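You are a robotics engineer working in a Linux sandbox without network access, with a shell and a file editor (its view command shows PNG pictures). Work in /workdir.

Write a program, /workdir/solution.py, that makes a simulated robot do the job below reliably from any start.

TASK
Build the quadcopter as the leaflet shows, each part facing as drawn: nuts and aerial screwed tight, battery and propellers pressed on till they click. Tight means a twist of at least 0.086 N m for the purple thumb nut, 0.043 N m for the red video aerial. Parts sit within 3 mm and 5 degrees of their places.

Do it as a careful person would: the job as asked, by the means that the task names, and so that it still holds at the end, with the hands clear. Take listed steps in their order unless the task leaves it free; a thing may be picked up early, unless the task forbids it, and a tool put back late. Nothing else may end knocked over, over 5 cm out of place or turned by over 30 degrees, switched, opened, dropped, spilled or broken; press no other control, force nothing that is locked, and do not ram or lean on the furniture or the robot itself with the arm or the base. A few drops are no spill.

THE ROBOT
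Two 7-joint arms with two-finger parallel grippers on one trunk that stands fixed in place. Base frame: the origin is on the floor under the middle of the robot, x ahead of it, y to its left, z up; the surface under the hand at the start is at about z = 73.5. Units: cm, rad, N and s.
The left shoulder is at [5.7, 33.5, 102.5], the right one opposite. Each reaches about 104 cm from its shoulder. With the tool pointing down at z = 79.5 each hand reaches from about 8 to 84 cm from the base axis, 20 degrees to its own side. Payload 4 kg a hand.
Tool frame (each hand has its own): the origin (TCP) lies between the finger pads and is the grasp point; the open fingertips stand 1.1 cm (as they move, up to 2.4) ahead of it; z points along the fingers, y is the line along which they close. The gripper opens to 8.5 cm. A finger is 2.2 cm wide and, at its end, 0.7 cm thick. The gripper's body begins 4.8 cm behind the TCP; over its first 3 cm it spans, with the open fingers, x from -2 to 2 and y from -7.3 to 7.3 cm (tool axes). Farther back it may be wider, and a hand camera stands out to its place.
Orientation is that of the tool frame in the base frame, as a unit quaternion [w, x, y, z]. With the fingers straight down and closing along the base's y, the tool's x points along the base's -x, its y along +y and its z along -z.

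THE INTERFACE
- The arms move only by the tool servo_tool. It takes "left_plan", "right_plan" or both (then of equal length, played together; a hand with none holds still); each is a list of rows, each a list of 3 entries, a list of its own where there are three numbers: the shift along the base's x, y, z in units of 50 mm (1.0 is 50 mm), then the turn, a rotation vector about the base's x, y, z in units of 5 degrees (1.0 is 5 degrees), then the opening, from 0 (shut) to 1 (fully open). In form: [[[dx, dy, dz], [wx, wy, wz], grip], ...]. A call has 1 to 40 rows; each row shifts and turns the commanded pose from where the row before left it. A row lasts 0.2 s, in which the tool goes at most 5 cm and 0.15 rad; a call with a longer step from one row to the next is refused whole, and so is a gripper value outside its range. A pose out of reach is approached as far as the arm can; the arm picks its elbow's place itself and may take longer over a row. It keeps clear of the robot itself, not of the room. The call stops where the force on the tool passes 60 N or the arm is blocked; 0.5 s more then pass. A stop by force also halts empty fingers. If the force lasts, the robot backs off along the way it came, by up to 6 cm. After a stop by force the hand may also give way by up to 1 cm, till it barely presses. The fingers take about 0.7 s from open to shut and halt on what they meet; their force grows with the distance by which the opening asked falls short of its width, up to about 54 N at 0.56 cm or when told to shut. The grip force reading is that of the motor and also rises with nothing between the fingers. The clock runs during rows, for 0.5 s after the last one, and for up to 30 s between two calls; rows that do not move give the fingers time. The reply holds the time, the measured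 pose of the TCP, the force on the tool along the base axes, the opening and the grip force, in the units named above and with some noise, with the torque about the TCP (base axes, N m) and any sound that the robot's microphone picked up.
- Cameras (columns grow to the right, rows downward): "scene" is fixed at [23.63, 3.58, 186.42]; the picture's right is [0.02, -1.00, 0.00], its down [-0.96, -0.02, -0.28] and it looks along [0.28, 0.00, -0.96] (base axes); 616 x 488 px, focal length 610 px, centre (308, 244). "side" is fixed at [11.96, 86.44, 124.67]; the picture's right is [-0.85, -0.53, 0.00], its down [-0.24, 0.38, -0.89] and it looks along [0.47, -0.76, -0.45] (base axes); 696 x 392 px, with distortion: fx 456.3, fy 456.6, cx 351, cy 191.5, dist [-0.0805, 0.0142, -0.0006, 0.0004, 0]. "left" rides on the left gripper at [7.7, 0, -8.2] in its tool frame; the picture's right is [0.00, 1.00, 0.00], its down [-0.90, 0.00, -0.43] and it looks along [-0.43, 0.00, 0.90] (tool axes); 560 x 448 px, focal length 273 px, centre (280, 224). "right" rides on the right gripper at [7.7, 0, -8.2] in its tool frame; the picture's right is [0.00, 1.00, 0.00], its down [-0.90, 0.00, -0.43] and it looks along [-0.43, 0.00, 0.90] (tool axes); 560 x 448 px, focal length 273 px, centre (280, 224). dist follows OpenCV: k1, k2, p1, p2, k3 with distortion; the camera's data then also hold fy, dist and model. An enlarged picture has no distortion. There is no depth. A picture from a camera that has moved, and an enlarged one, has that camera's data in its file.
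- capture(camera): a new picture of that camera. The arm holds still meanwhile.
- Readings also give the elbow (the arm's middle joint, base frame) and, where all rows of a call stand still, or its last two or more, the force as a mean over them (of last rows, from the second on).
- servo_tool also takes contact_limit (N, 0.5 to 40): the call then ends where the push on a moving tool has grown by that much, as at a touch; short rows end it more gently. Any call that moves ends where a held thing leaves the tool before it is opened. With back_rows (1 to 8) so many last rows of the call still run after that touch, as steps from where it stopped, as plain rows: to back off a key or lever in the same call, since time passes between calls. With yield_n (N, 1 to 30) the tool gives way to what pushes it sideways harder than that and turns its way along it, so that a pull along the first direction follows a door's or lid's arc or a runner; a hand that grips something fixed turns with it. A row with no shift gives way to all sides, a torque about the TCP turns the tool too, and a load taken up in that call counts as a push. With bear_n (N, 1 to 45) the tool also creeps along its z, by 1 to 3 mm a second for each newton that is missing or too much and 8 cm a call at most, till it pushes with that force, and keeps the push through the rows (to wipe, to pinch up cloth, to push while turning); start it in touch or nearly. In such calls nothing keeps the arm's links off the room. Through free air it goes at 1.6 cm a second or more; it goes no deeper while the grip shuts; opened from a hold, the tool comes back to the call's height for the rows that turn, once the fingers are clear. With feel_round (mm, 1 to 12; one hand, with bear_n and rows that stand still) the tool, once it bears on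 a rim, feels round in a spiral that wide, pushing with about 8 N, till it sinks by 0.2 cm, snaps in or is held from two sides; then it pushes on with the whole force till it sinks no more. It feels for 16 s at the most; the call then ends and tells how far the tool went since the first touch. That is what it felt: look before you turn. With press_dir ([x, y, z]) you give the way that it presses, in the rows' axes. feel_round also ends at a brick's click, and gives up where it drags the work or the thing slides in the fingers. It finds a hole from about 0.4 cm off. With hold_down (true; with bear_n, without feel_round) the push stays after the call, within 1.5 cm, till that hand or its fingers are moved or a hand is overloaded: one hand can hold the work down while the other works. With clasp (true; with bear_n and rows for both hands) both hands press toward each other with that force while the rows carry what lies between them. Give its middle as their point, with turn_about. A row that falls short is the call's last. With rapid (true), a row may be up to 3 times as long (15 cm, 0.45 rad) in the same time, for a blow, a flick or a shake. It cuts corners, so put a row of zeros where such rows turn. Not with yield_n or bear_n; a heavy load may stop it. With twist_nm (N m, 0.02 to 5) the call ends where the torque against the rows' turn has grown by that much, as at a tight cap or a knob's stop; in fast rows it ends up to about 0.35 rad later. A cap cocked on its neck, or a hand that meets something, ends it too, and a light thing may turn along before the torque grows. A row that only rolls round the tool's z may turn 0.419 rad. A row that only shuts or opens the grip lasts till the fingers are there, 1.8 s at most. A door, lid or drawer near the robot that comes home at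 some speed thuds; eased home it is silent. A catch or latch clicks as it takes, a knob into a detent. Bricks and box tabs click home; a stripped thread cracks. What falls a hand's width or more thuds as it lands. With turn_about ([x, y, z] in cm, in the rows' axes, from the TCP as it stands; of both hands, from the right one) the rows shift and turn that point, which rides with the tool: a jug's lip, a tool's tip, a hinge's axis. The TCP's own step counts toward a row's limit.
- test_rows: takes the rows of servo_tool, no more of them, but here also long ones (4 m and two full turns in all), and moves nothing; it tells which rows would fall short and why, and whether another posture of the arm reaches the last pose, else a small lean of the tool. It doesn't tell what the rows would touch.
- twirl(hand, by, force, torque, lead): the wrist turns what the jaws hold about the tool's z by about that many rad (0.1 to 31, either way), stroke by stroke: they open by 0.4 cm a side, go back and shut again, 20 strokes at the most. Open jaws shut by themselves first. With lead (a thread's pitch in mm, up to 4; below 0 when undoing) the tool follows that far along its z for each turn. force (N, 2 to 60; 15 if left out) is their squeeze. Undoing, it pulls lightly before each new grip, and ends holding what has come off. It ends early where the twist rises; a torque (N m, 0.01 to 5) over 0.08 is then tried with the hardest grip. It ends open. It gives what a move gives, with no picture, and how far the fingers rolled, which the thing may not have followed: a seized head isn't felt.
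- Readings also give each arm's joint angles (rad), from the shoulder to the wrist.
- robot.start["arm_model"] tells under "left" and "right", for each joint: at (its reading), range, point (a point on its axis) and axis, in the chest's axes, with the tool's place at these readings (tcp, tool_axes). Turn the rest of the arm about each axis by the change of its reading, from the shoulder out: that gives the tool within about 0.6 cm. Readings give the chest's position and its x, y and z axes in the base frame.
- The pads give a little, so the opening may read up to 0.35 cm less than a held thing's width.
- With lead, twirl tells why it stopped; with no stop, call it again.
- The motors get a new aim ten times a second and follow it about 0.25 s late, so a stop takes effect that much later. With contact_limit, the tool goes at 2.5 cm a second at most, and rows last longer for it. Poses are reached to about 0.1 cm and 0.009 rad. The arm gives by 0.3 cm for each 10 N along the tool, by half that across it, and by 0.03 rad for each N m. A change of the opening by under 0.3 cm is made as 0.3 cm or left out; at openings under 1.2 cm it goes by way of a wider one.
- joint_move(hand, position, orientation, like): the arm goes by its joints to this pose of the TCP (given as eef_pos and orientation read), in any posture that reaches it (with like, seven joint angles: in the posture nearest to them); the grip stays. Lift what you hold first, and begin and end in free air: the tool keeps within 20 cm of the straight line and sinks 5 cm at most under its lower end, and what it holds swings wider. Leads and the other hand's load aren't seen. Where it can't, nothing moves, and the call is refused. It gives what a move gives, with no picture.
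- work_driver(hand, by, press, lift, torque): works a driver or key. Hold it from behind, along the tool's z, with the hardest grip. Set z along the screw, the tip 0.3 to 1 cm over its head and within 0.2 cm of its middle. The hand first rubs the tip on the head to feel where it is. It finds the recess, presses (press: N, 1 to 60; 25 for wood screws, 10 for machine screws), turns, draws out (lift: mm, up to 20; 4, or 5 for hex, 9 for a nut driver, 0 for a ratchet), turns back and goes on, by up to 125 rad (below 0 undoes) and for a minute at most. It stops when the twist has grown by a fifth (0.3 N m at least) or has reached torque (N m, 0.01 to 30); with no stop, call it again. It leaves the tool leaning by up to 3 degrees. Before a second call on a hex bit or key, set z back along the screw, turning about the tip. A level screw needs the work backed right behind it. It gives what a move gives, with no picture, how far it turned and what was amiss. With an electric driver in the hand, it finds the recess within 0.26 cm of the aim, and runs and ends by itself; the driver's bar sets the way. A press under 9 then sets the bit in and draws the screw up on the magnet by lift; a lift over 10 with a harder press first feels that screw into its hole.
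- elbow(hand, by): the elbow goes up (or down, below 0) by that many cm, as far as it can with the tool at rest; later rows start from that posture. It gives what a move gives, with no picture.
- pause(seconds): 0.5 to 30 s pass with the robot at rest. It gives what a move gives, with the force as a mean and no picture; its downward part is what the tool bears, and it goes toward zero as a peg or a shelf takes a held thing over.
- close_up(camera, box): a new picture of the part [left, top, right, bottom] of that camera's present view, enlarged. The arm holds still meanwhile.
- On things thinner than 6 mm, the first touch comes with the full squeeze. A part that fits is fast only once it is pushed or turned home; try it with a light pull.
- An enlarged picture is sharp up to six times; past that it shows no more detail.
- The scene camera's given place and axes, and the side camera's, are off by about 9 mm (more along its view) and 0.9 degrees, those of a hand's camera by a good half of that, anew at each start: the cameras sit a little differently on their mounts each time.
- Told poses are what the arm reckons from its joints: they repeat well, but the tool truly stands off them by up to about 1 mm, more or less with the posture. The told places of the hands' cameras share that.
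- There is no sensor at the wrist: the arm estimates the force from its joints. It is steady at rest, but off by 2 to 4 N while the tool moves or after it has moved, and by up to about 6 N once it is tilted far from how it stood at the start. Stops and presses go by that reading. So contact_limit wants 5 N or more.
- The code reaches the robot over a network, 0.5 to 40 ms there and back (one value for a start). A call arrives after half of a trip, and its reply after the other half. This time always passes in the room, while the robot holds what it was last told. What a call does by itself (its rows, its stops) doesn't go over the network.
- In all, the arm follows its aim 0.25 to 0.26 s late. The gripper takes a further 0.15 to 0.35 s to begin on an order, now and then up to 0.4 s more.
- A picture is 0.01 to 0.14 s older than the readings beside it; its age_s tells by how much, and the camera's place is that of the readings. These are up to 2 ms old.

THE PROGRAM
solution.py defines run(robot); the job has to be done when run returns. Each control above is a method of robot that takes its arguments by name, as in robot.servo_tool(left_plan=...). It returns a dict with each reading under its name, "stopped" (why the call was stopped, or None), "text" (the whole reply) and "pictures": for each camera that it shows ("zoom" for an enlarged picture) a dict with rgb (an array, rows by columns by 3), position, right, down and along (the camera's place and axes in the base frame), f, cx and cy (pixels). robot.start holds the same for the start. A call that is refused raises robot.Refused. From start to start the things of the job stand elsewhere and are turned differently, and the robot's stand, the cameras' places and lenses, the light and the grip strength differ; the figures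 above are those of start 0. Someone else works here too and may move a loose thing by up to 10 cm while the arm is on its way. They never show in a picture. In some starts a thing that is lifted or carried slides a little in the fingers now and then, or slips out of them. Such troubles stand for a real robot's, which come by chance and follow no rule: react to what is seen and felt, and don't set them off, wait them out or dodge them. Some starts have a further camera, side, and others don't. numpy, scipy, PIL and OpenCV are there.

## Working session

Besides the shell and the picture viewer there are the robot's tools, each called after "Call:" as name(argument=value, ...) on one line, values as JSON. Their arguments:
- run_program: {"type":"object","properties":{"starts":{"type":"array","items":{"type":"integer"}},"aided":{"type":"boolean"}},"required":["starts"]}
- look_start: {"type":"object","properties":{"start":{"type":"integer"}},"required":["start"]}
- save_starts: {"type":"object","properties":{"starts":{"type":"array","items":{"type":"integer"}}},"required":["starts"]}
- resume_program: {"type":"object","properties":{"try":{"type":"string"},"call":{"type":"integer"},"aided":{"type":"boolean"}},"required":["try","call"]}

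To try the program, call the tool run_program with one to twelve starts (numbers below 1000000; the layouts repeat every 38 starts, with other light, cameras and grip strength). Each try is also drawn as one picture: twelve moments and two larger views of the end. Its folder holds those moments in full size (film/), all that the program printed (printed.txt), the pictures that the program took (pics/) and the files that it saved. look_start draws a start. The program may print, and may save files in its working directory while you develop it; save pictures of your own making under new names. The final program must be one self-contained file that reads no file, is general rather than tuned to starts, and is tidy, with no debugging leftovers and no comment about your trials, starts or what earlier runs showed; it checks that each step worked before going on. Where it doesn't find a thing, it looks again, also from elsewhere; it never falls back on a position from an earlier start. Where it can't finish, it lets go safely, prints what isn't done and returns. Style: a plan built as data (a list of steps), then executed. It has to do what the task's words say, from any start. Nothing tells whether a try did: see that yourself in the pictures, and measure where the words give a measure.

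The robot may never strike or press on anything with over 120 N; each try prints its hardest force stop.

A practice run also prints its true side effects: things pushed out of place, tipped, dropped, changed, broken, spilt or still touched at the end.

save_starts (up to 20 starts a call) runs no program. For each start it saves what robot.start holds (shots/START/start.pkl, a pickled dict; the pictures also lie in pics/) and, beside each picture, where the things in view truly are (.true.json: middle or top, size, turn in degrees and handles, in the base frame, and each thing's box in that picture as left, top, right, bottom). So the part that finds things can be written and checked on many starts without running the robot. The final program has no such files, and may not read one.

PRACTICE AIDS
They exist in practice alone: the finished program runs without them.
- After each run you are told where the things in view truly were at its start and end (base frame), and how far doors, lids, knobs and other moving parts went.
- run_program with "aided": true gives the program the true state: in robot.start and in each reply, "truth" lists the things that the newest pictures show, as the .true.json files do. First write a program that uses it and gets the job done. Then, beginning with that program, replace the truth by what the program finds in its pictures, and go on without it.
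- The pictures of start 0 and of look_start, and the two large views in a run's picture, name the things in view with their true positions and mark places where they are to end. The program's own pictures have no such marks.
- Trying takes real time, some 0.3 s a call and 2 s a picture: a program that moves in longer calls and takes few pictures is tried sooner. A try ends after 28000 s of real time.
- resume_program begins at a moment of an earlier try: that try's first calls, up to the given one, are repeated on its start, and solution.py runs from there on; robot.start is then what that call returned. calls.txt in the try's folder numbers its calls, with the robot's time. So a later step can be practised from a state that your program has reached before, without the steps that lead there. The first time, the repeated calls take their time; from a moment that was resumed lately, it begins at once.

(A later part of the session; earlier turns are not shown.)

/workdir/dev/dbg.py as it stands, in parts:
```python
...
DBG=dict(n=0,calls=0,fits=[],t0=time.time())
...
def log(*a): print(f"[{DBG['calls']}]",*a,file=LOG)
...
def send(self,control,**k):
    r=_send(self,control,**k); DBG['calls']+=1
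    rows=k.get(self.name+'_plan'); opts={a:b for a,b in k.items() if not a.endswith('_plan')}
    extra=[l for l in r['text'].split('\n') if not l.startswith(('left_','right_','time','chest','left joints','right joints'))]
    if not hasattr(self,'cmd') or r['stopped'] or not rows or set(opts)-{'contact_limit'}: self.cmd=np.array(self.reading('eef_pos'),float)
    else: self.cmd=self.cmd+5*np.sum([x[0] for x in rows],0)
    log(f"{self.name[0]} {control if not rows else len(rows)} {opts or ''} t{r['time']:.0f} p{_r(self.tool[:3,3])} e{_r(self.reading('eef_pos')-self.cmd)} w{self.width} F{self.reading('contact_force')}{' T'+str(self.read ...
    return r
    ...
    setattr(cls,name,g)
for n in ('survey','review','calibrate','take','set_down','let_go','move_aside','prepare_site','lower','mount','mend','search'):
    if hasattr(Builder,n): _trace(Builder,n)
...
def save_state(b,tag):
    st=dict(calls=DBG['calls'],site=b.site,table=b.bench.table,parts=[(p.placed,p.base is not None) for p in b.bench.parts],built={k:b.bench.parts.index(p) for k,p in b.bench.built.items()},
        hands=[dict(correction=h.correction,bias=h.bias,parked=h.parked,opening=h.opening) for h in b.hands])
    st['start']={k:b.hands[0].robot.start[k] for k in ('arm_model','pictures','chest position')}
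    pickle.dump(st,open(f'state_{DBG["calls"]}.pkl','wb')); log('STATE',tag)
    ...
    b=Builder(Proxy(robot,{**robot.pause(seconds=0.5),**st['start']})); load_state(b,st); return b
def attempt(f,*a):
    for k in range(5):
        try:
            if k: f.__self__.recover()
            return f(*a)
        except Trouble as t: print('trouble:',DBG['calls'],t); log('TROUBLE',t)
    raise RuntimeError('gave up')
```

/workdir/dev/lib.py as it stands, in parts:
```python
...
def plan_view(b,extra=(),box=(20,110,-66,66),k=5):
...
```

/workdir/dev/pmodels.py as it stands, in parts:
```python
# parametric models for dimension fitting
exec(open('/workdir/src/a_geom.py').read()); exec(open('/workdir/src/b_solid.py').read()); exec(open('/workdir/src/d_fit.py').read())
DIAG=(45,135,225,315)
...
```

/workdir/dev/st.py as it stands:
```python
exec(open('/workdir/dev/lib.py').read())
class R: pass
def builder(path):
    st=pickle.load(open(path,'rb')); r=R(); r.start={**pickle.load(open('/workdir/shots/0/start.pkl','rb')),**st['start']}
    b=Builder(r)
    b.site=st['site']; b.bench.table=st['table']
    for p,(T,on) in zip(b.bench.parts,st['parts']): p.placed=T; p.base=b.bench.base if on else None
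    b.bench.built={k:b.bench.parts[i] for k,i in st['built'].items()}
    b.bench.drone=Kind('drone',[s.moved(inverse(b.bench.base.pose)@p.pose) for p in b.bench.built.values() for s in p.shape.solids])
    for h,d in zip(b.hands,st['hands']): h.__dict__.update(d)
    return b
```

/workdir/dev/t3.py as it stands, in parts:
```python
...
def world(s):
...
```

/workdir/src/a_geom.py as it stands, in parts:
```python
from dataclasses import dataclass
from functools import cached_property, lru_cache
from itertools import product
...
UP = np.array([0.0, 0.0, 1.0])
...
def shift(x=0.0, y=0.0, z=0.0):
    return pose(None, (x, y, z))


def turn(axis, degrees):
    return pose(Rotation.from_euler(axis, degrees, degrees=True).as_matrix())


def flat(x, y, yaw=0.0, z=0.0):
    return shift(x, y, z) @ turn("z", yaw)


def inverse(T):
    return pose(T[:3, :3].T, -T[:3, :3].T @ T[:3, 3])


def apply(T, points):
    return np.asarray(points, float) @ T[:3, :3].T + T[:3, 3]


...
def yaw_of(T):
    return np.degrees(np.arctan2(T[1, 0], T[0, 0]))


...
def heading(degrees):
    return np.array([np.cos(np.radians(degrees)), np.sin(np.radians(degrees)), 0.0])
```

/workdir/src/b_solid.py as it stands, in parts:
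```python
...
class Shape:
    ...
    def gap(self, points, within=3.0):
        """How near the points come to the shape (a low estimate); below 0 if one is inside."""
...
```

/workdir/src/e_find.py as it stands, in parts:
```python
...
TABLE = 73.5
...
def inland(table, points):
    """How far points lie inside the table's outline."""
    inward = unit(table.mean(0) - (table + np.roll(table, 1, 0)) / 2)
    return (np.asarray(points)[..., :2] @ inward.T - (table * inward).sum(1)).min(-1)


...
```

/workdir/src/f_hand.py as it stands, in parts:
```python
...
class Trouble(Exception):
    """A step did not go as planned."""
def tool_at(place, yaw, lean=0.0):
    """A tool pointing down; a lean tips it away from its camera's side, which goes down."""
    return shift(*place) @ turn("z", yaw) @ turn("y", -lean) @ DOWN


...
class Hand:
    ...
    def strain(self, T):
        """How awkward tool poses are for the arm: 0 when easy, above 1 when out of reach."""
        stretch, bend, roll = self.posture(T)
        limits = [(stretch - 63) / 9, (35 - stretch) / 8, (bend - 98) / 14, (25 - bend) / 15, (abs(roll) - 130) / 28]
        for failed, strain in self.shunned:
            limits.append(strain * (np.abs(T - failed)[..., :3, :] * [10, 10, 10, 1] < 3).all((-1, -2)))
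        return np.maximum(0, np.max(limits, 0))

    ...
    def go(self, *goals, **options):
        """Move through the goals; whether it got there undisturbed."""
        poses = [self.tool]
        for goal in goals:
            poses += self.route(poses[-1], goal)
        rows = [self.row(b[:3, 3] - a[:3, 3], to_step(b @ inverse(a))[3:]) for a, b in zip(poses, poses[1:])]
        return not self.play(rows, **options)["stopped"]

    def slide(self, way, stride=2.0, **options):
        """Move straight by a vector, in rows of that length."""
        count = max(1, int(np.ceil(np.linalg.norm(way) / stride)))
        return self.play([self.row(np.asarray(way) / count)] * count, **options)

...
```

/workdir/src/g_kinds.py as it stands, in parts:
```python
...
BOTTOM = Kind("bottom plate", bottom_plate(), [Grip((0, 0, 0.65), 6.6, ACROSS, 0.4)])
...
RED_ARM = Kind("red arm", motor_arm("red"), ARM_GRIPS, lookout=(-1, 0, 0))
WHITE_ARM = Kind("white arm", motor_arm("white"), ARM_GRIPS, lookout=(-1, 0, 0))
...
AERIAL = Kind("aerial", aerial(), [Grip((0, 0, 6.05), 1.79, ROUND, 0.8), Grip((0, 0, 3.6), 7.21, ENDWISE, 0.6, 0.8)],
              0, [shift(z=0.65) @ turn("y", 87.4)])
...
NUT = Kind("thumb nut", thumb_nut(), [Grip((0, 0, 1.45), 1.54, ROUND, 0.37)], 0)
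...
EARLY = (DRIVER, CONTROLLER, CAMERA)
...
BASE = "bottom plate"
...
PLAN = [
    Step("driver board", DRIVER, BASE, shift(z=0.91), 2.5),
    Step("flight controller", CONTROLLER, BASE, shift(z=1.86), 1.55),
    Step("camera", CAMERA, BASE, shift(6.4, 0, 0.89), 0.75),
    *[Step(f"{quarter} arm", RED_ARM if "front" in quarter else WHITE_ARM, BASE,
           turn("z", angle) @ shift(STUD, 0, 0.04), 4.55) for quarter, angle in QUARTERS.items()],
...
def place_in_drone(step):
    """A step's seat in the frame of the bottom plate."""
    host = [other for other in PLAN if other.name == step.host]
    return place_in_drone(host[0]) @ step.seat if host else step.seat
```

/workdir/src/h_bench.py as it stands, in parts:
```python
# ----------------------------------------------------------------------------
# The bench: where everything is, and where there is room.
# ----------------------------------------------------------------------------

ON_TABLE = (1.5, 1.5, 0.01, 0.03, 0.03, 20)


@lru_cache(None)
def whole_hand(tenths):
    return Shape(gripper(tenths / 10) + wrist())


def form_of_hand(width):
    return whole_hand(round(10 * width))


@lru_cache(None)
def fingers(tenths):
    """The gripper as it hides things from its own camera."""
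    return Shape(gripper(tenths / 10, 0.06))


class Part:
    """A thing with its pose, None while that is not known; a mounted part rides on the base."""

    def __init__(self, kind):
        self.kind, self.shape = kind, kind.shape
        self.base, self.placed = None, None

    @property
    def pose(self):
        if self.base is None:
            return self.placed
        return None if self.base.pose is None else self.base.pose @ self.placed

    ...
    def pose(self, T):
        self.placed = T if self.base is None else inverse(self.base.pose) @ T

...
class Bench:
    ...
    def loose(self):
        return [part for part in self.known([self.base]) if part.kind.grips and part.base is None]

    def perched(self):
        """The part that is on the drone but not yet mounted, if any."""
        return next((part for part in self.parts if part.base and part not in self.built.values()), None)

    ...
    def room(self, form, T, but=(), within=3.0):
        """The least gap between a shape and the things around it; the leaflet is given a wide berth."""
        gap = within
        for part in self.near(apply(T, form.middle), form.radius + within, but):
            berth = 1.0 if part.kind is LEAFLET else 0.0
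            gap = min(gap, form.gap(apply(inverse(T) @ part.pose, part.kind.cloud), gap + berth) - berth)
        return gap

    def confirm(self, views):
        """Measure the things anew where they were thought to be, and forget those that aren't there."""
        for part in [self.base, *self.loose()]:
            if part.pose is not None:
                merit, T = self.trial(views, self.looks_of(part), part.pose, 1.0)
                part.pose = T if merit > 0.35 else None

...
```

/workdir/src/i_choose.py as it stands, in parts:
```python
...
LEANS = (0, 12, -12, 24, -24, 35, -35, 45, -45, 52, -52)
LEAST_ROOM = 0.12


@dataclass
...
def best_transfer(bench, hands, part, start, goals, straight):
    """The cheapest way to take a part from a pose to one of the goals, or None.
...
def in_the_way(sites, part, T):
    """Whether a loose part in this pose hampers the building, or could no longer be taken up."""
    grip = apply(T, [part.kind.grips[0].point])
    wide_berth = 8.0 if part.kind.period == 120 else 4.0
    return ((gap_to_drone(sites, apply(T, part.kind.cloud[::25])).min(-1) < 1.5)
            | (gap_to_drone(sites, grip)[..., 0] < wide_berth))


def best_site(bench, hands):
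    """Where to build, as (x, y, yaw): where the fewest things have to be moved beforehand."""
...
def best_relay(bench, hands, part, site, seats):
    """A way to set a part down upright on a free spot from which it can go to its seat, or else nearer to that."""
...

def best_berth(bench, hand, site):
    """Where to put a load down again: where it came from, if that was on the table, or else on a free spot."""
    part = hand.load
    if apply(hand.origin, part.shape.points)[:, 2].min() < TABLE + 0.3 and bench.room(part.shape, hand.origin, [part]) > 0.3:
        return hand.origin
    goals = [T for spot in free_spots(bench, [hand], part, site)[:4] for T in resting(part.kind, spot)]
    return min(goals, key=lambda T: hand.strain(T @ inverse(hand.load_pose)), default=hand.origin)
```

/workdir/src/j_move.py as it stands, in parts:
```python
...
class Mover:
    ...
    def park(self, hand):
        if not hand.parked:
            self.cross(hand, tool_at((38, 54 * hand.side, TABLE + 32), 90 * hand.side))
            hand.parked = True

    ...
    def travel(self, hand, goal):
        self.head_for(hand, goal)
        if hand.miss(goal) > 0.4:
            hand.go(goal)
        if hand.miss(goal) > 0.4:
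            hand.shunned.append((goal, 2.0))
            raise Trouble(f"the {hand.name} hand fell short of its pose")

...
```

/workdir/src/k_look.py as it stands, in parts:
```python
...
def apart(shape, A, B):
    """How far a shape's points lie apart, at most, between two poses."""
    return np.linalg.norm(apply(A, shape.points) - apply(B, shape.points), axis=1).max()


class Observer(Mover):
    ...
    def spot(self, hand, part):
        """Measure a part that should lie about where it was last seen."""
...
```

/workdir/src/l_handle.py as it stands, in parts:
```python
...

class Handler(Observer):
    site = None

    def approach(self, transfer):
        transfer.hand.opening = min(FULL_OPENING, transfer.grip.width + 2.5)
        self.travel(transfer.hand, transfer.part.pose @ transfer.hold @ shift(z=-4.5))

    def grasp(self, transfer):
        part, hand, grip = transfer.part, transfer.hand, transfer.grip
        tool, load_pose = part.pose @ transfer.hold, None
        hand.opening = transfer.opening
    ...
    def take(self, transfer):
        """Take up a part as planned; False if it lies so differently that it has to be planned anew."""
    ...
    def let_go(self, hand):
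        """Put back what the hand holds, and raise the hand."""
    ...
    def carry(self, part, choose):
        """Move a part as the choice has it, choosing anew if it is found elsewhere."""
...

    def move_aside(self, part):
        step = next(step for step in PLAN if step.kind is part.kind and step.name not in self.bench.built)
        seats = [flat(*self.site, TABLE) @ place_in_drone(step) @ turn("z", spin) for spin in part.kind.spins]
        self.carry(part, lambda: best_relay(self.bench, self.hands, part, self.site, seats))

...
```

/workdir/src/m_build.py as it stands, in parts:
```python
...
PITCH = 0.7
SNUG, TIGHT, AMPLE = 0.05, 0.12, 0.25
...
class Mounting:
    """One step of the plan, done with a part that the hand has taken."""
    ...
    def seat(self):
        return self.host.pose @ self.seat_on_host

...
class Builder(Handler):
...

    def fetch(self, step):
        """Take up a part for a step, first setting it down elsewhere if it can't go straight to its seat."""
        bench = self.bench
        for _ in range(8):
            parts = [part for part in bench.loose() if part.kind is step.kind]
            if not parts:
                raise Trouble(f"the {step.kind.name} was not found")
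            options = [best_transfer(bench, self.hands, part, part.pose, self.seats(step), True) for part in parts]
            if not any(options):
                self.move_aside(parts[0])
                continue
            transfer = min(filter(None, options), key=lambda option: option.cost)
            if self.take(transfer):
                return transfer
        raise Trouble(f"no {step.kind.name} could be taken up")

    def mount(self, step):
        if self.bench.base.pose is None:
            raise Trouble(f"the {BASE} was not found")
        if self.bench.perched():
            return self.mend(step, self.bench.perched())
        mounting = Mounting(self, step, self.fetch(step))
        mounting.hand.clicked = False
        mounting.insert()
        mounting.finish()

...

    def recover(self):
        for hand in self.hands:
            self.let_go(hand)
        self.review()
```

View /workdir/dev/m.png

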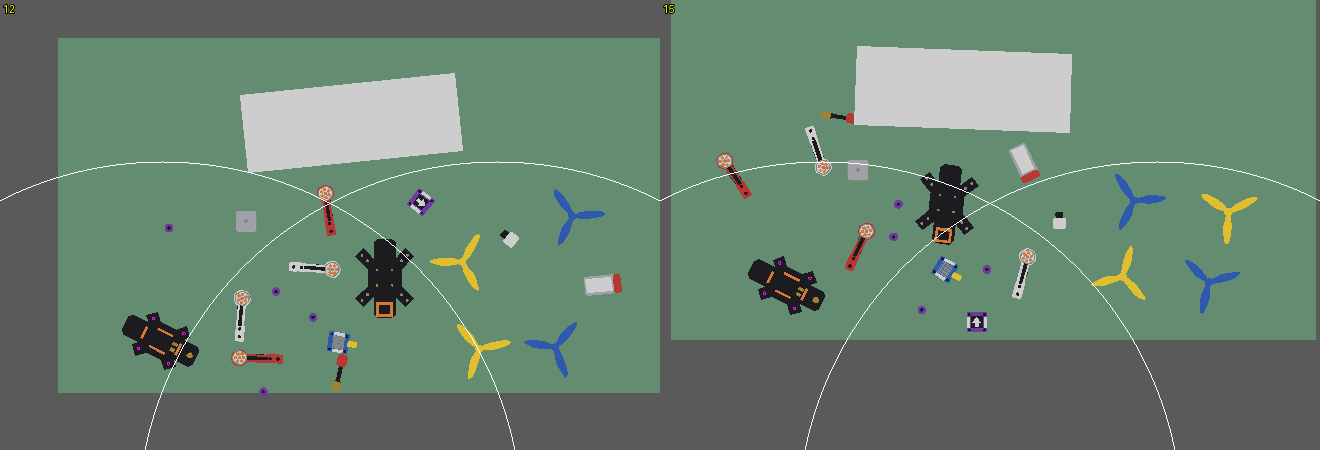

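```bash
cd /workdir; python3 - <<'EOF'
def sub(f,a,b):
    s=open(f).read(); assert s.count(a)==1,(f,a,s.count(a)); open(f,'w').write(s.replace(a,b))
f='src/i_choose.py'
sub(f,'''def best_berth(''','''def can_be_taken(bench, hands, part, T):
    return best_transfer(bench, hands, part, T, [T], False) is not None


def best_rake(bench, hands, part):
    """A way to draw a part over the table with the fingertips, as (hand, first tool pose, shift), or None."""
    form, cloud = form_of_hand(RAKE_OPENING), part.cloud
    options = []
    for hand, turned, lean, aside in product(hands, (0, 25, -25, 50, -50, 90, -90), (0, 24, -24, 40, -40), (0, 1.5, -1.5)):
        outward = np.degrees(np.arctan2(*(part.middle - hand.shoulder)[1::-1])) + turned
        tool = tool_at(part.middle + aside * heading(outward + 90), outward + 180 * (lean < 0), lean)
        tool = shift(z=TABLE + 0.25 - apply(tool, form.points)[:, 2].min()) @ tool
        while hand.strain(tool) < 2 and form.gap(apply(inverse(tool), cloud), 0.5) < 0.5:
            tool = shift(*0.5 * heading(outward)) @ tool
        way = -RAKE_LENGTH * heading(outward)
        if hand.strain(tool) < 0.95 and inland(bench.table, part.middle + way) > part.shape.radius:
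            options.append((hand.strain(tool) + abs(turned) / 60 + abs(aside) / 4, hand, tool, way))
    for _, hand, tool, way in sorted(options, key=lambda option: option[0]):
        stages = [shift(*share * way) for share in np.linspace(0, 1, 6)]
        if (all(bench.room(form, stage @ tool, [part]) > 0.2 for stage in stages)
                and all(bench.room(part.shape, stage @ part.pose, [part]) > 0 for stage in stages[3:])):
            return hand, tool, way
    return None


def best_berth(''')
sub(f,'''LEAST_ROOM = 0.12
''','''LEAST_ROOM = 0.12
RAKE_OPENING, RAKE_LENGTH = 0.8, 8.0
''')
EOF
cat > /tmp/a.py <<'EOF'
exec(open('/workdir/dev/t3.py').read().split("if __name__")[0])
B=world(15); b=B.bench
p=next(p for p in b.parts if p.kind is AERIAL)
t=time.time(); print(best_rake(b,B.hands,p),time.time()-t)
for q in b.parts:
    if q.kind in (WHITE_ARM,RED_ARM,NUT): q.pose=None
t=time.time(); r=best_rake(b,B.hands,p); print(r and (r[0].name,r[1].round(2),r[2]),time.time()-t)
EOF
python3 /tmp/a.py
```

```text
None 0.29308438301086426
('left', array([[-0.68,  0.46,  0.57, 88.2 ],
       [ 0.35,  0.89, -0.3 , 30.9 ],
       [-0.64,  0.  , -0.77, 76.29],
       [ 0.  ,  0.  ,  0.  ,  1.  ]]), array([-7.10262041,  3.6814105 , -0.        ])) 0.233551025390625
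```

```bash
cd /workdir; python3 - <<'EOF'
def sub(f,a,b):
    s=open(f).read(); assert s.count(a)==1,(f,a,s.count(a)); open(f,'w').write(s.replace(a,b))
f='src/l_handle.py'
s=open(f).read()
a=s.index('    def move_aside')
s=s[:a]+'''    def rake(self, part):
        """Draw a part over the table with the fingertips, to where it may be taken."""
        for measured in (False, True):
            choice = best_rake(self.bench, self.hands, part)
            if choice is None:
                raise Trouble(f"there is no way to take the {part.kind.name}")
            hand, tool, way = choice
            hand.opening = RAKE_OPENING
            self.travel(hand, shift(z=4) @ tool)
            if not measured:
                self.spot(hand, part)
        if hand.go(tool, contact_limit=6):
            hand.slide(way, 0.5, contact_limit=10)
        hand.slide(8 * UP)
        self.review()

    def move_aside(self, part):
        """Set a part down in a better place. If it can't be taken, move a neighbour instead, or rake it."""
        bench = self.bench
        for mover in [part, *bench.neighbours(part.shape, part.pose, 4.0, [part])]:
            if can_be_taken(bench, self.hands, mover, mover.pose):
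                step = next(step for step in PLAN if step.kind is mover.kind and step.name not in bench.built)
                seats = [flat(*self.site, TABLE) @ place_in_drone(step) @ turn("z", spin) for spin in mover.kind.spins]
                return self.carry(mover, lambda: best_relay(bench, self.hands, mover, self.site, seats))
        self.rake(part)

    def prepare_site(self):
        """Choose where to build, clear that place and bring the bottom plate there."""
        bench = self.bench
        self.site = best_site(bench, self.hands)
        goal = flat(*self.site, TABLE)
        moved = apart(BOTTOM.shape, goal, bench.base.pose) > 0.5
        for _ in range(MOST_MOVES):
            hampering = [part for part in bench.loose()
                         if in_the_way(self.site, part, part.pose) and (moved or part.kind not in EARLY)]
            if moved and not hampering and not can_be_taken(bench, self.hands, bench.base, bench.base.pose):
                hampering = bench.neighbours(BOTTOM.shape, bench.base.pose, 4.0)
            if not hampering:
                break
            self.move_aside(hampering[0])
        if moved:
            self.carry(bench.base, lambda: best_transfer(bench, self.hands, bench.base, bench.base.pose, [goal], False))


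'''
s=s.replace('''class Handler(Observer):
    site = None
''','''MOST_MOVES = 12


class Handler(Observer):
    site = None
''')
open(f,'w').write(s)
f='src/h_bench.py'
sub(f,'''    def confirm(self''','''    def neighbours(self, form, T, within, but=()):
        """The loose parts that come near a shape, the nearest first."""
        gaps = {part: form.gap(apply(inverse(T), part.cloud), within) for part in self.loose() if part not in but}
        return sorted((part for part in gaps if gaps[part] < within), key=gaps.get)

    def confirm(self''')
f='src/m_build.py'
s=open(f).read()
a=s.index('    def fetch'); b=s.index('    def mount(')
s=s[:a]+'''    def fetch(self, step):
        """Take up a part for a step, after moving what keeps it from going straight to its seat."""
        bench = self.bench
        for _ in range(MOST_MOVES):
            parts = [part for part in bench.loose() if part.kind is step.kind]
            if not parts or bench.base.pose is None:
                raise Trouble(f"the {BASE if parts else step.kind.name} was not found")
            self.site = np.r_[bench.base.pose[:2, 3], yaw_of(bench.base.pose)]
            seats = self.seats(step)
            options = [best_transfer(bench, self.hands, part, part.pose, seats, True) for part in parts]
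            hampering = bench.neighbours(step.kind.shape, seats[0], 0.8)
            if not any(options) and not any(can_be_taken(bench, self.hands, parts[0], seat) for seat in seats):
                hampering += [part for part in bench.loose() if in_the_way(self.site, part, part.pose)]
            if hampering or not any(options):
                self.move_aside((hampering + parts)[0])
                continue
            transfer = min(filter(None, options), key=lambda option: option.cost)
            if self.take(transfer):
                return transfer
        raise Trouble(f"no {step.kind.name} could be taken up")

'''+s[b:]
s=s.replace('''        if self.bench.base.pose is None:
            raise Trouble(f"the {BASE} was not found")
        if self.bench.perched():''','''        if self.bench.perched():''')
a=s.index('    def recover')
s=s[:a]+'''    def stand_clear(self):
        for hand in self.hands:
            self.let_go(hand)
        for hand in self.hands:
            self.park(hand)

    def recover(self):
        self.stand_clear()
        self.review()


'''
open(f,'w').write(s)
open('src/z_run.py','w').write('''# ----------------------------------------------------------------------------
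# The job.
# ----------------------------------------------------------------------------

ATTEMPTS = 8


def persist(action, remedy):
    """Try an action, with the remedy after each failure; whether it worked in the end."""
    for attempt in range(ATTEMPTS):
        try:
            if attempt:
                remedy()
            action()
            return True
        except Exception as trouble:
            report(trouble)
    return False


def report(trouble):
    print(f"Trouble: {trouble}.")


def run(robot):
    builder = Builder(robot)
    jobs = [("finding the parts", builder.survey, builder.stand_clear),
            ("clearing a place to build", builder.prepare_site, builder.recover),
            *[(f"mounting the {step.name}", partial(builder.mount, step), builder.recover) for step in PLAN]]
    while jobs and persist(*jobs[0][1:]):
        jobs.pop(0)
    persist(builder.stand_clear, builder.stand_clear)
    print("Not done: " + ", ".join(name for name, *_ in jobs) if jobs else "The quadcopter is built.")
''')
sub('src/a_geom.py','from functools import cached_property, lru_cache','from functools import cached_property, lru_cache, partial')
f='dev/dbg.py'
s=open(f).read()
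a=s.index('def attempt')
s=s[:a]+'''def report(t):
    log('TROUBLE',t)
    if not isinstance(t,Trouble): log(traceback.format_exc()); print('BUG',DBG['calls'],repr(t)[:80])
    elif not QUIET: print(DBG['calls'],str(t)[:50])
QUIET=True
def _saving(name):
    f=getattr(Builder,name)
    def g(self,*a):
        r=f(self,*a); save_state(self,name+' '+(a[0].name if a else '')); return r
    setattr(Builder,name,g)
for n in ('survey','prepare_site','mount','review'): _saving(n)
_review=Builder.review
def review(self):
    robot=self.hands[0].robot
    if 'truth' in robot.start:
        self.stand_clear()
        r=robot.capture(camera='scene'); DBG['calls']+=1
        os.makedirs('v',exist_ok=True); cv2.imwrite(f"v/scene{DBG['calls']}.png",r['pictures']['scene']['rgb'][...,::-1])
        old=DBG.get('truth',robot.start['truth']); DBG['truth']=r['truth']
        for t in r['truth']:
            if not any(o['name']==t['name'] and np.linalg.norm(np.subtract(o['centre'],t['centre']))<0.3 for o in old) and (t['tilt']>3 or t['foot_top_z'][0]<73.7 or np.linalg.norm(np.subtract(t['centre'][:2],self.bench.base.pose[:2,3]))>14):
                log('TRUTH',t['name'],t['centre'],'yaw',t['yaw'],'tilt',t['tilt'],'foot',t['foot_top_z'][0])
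    return _review(self)
Builder.review=review
'''
s=s.replace("'mount','mend','search')","'mount','mend','search','rake')")
open(f,'w').write(s)
open('dev/quick.py','w').write('''def _screw(self):
    hand=self.hand; hand.load=None
    hand.send("twirl",hand=hand.name,by=2,force=15,torque=SNUG,lead=PITCH); hand.opening=max(hand.width,hand.grip.width+0.7)
    self.seat_on_host=self.seat_on_host@shift(z=self.step.stop-0.03)
Mounting.screw=_screw
''')
EOF
dev/build.sh dev/dbg.py dev/quick.py
```

```text
(no output)
```

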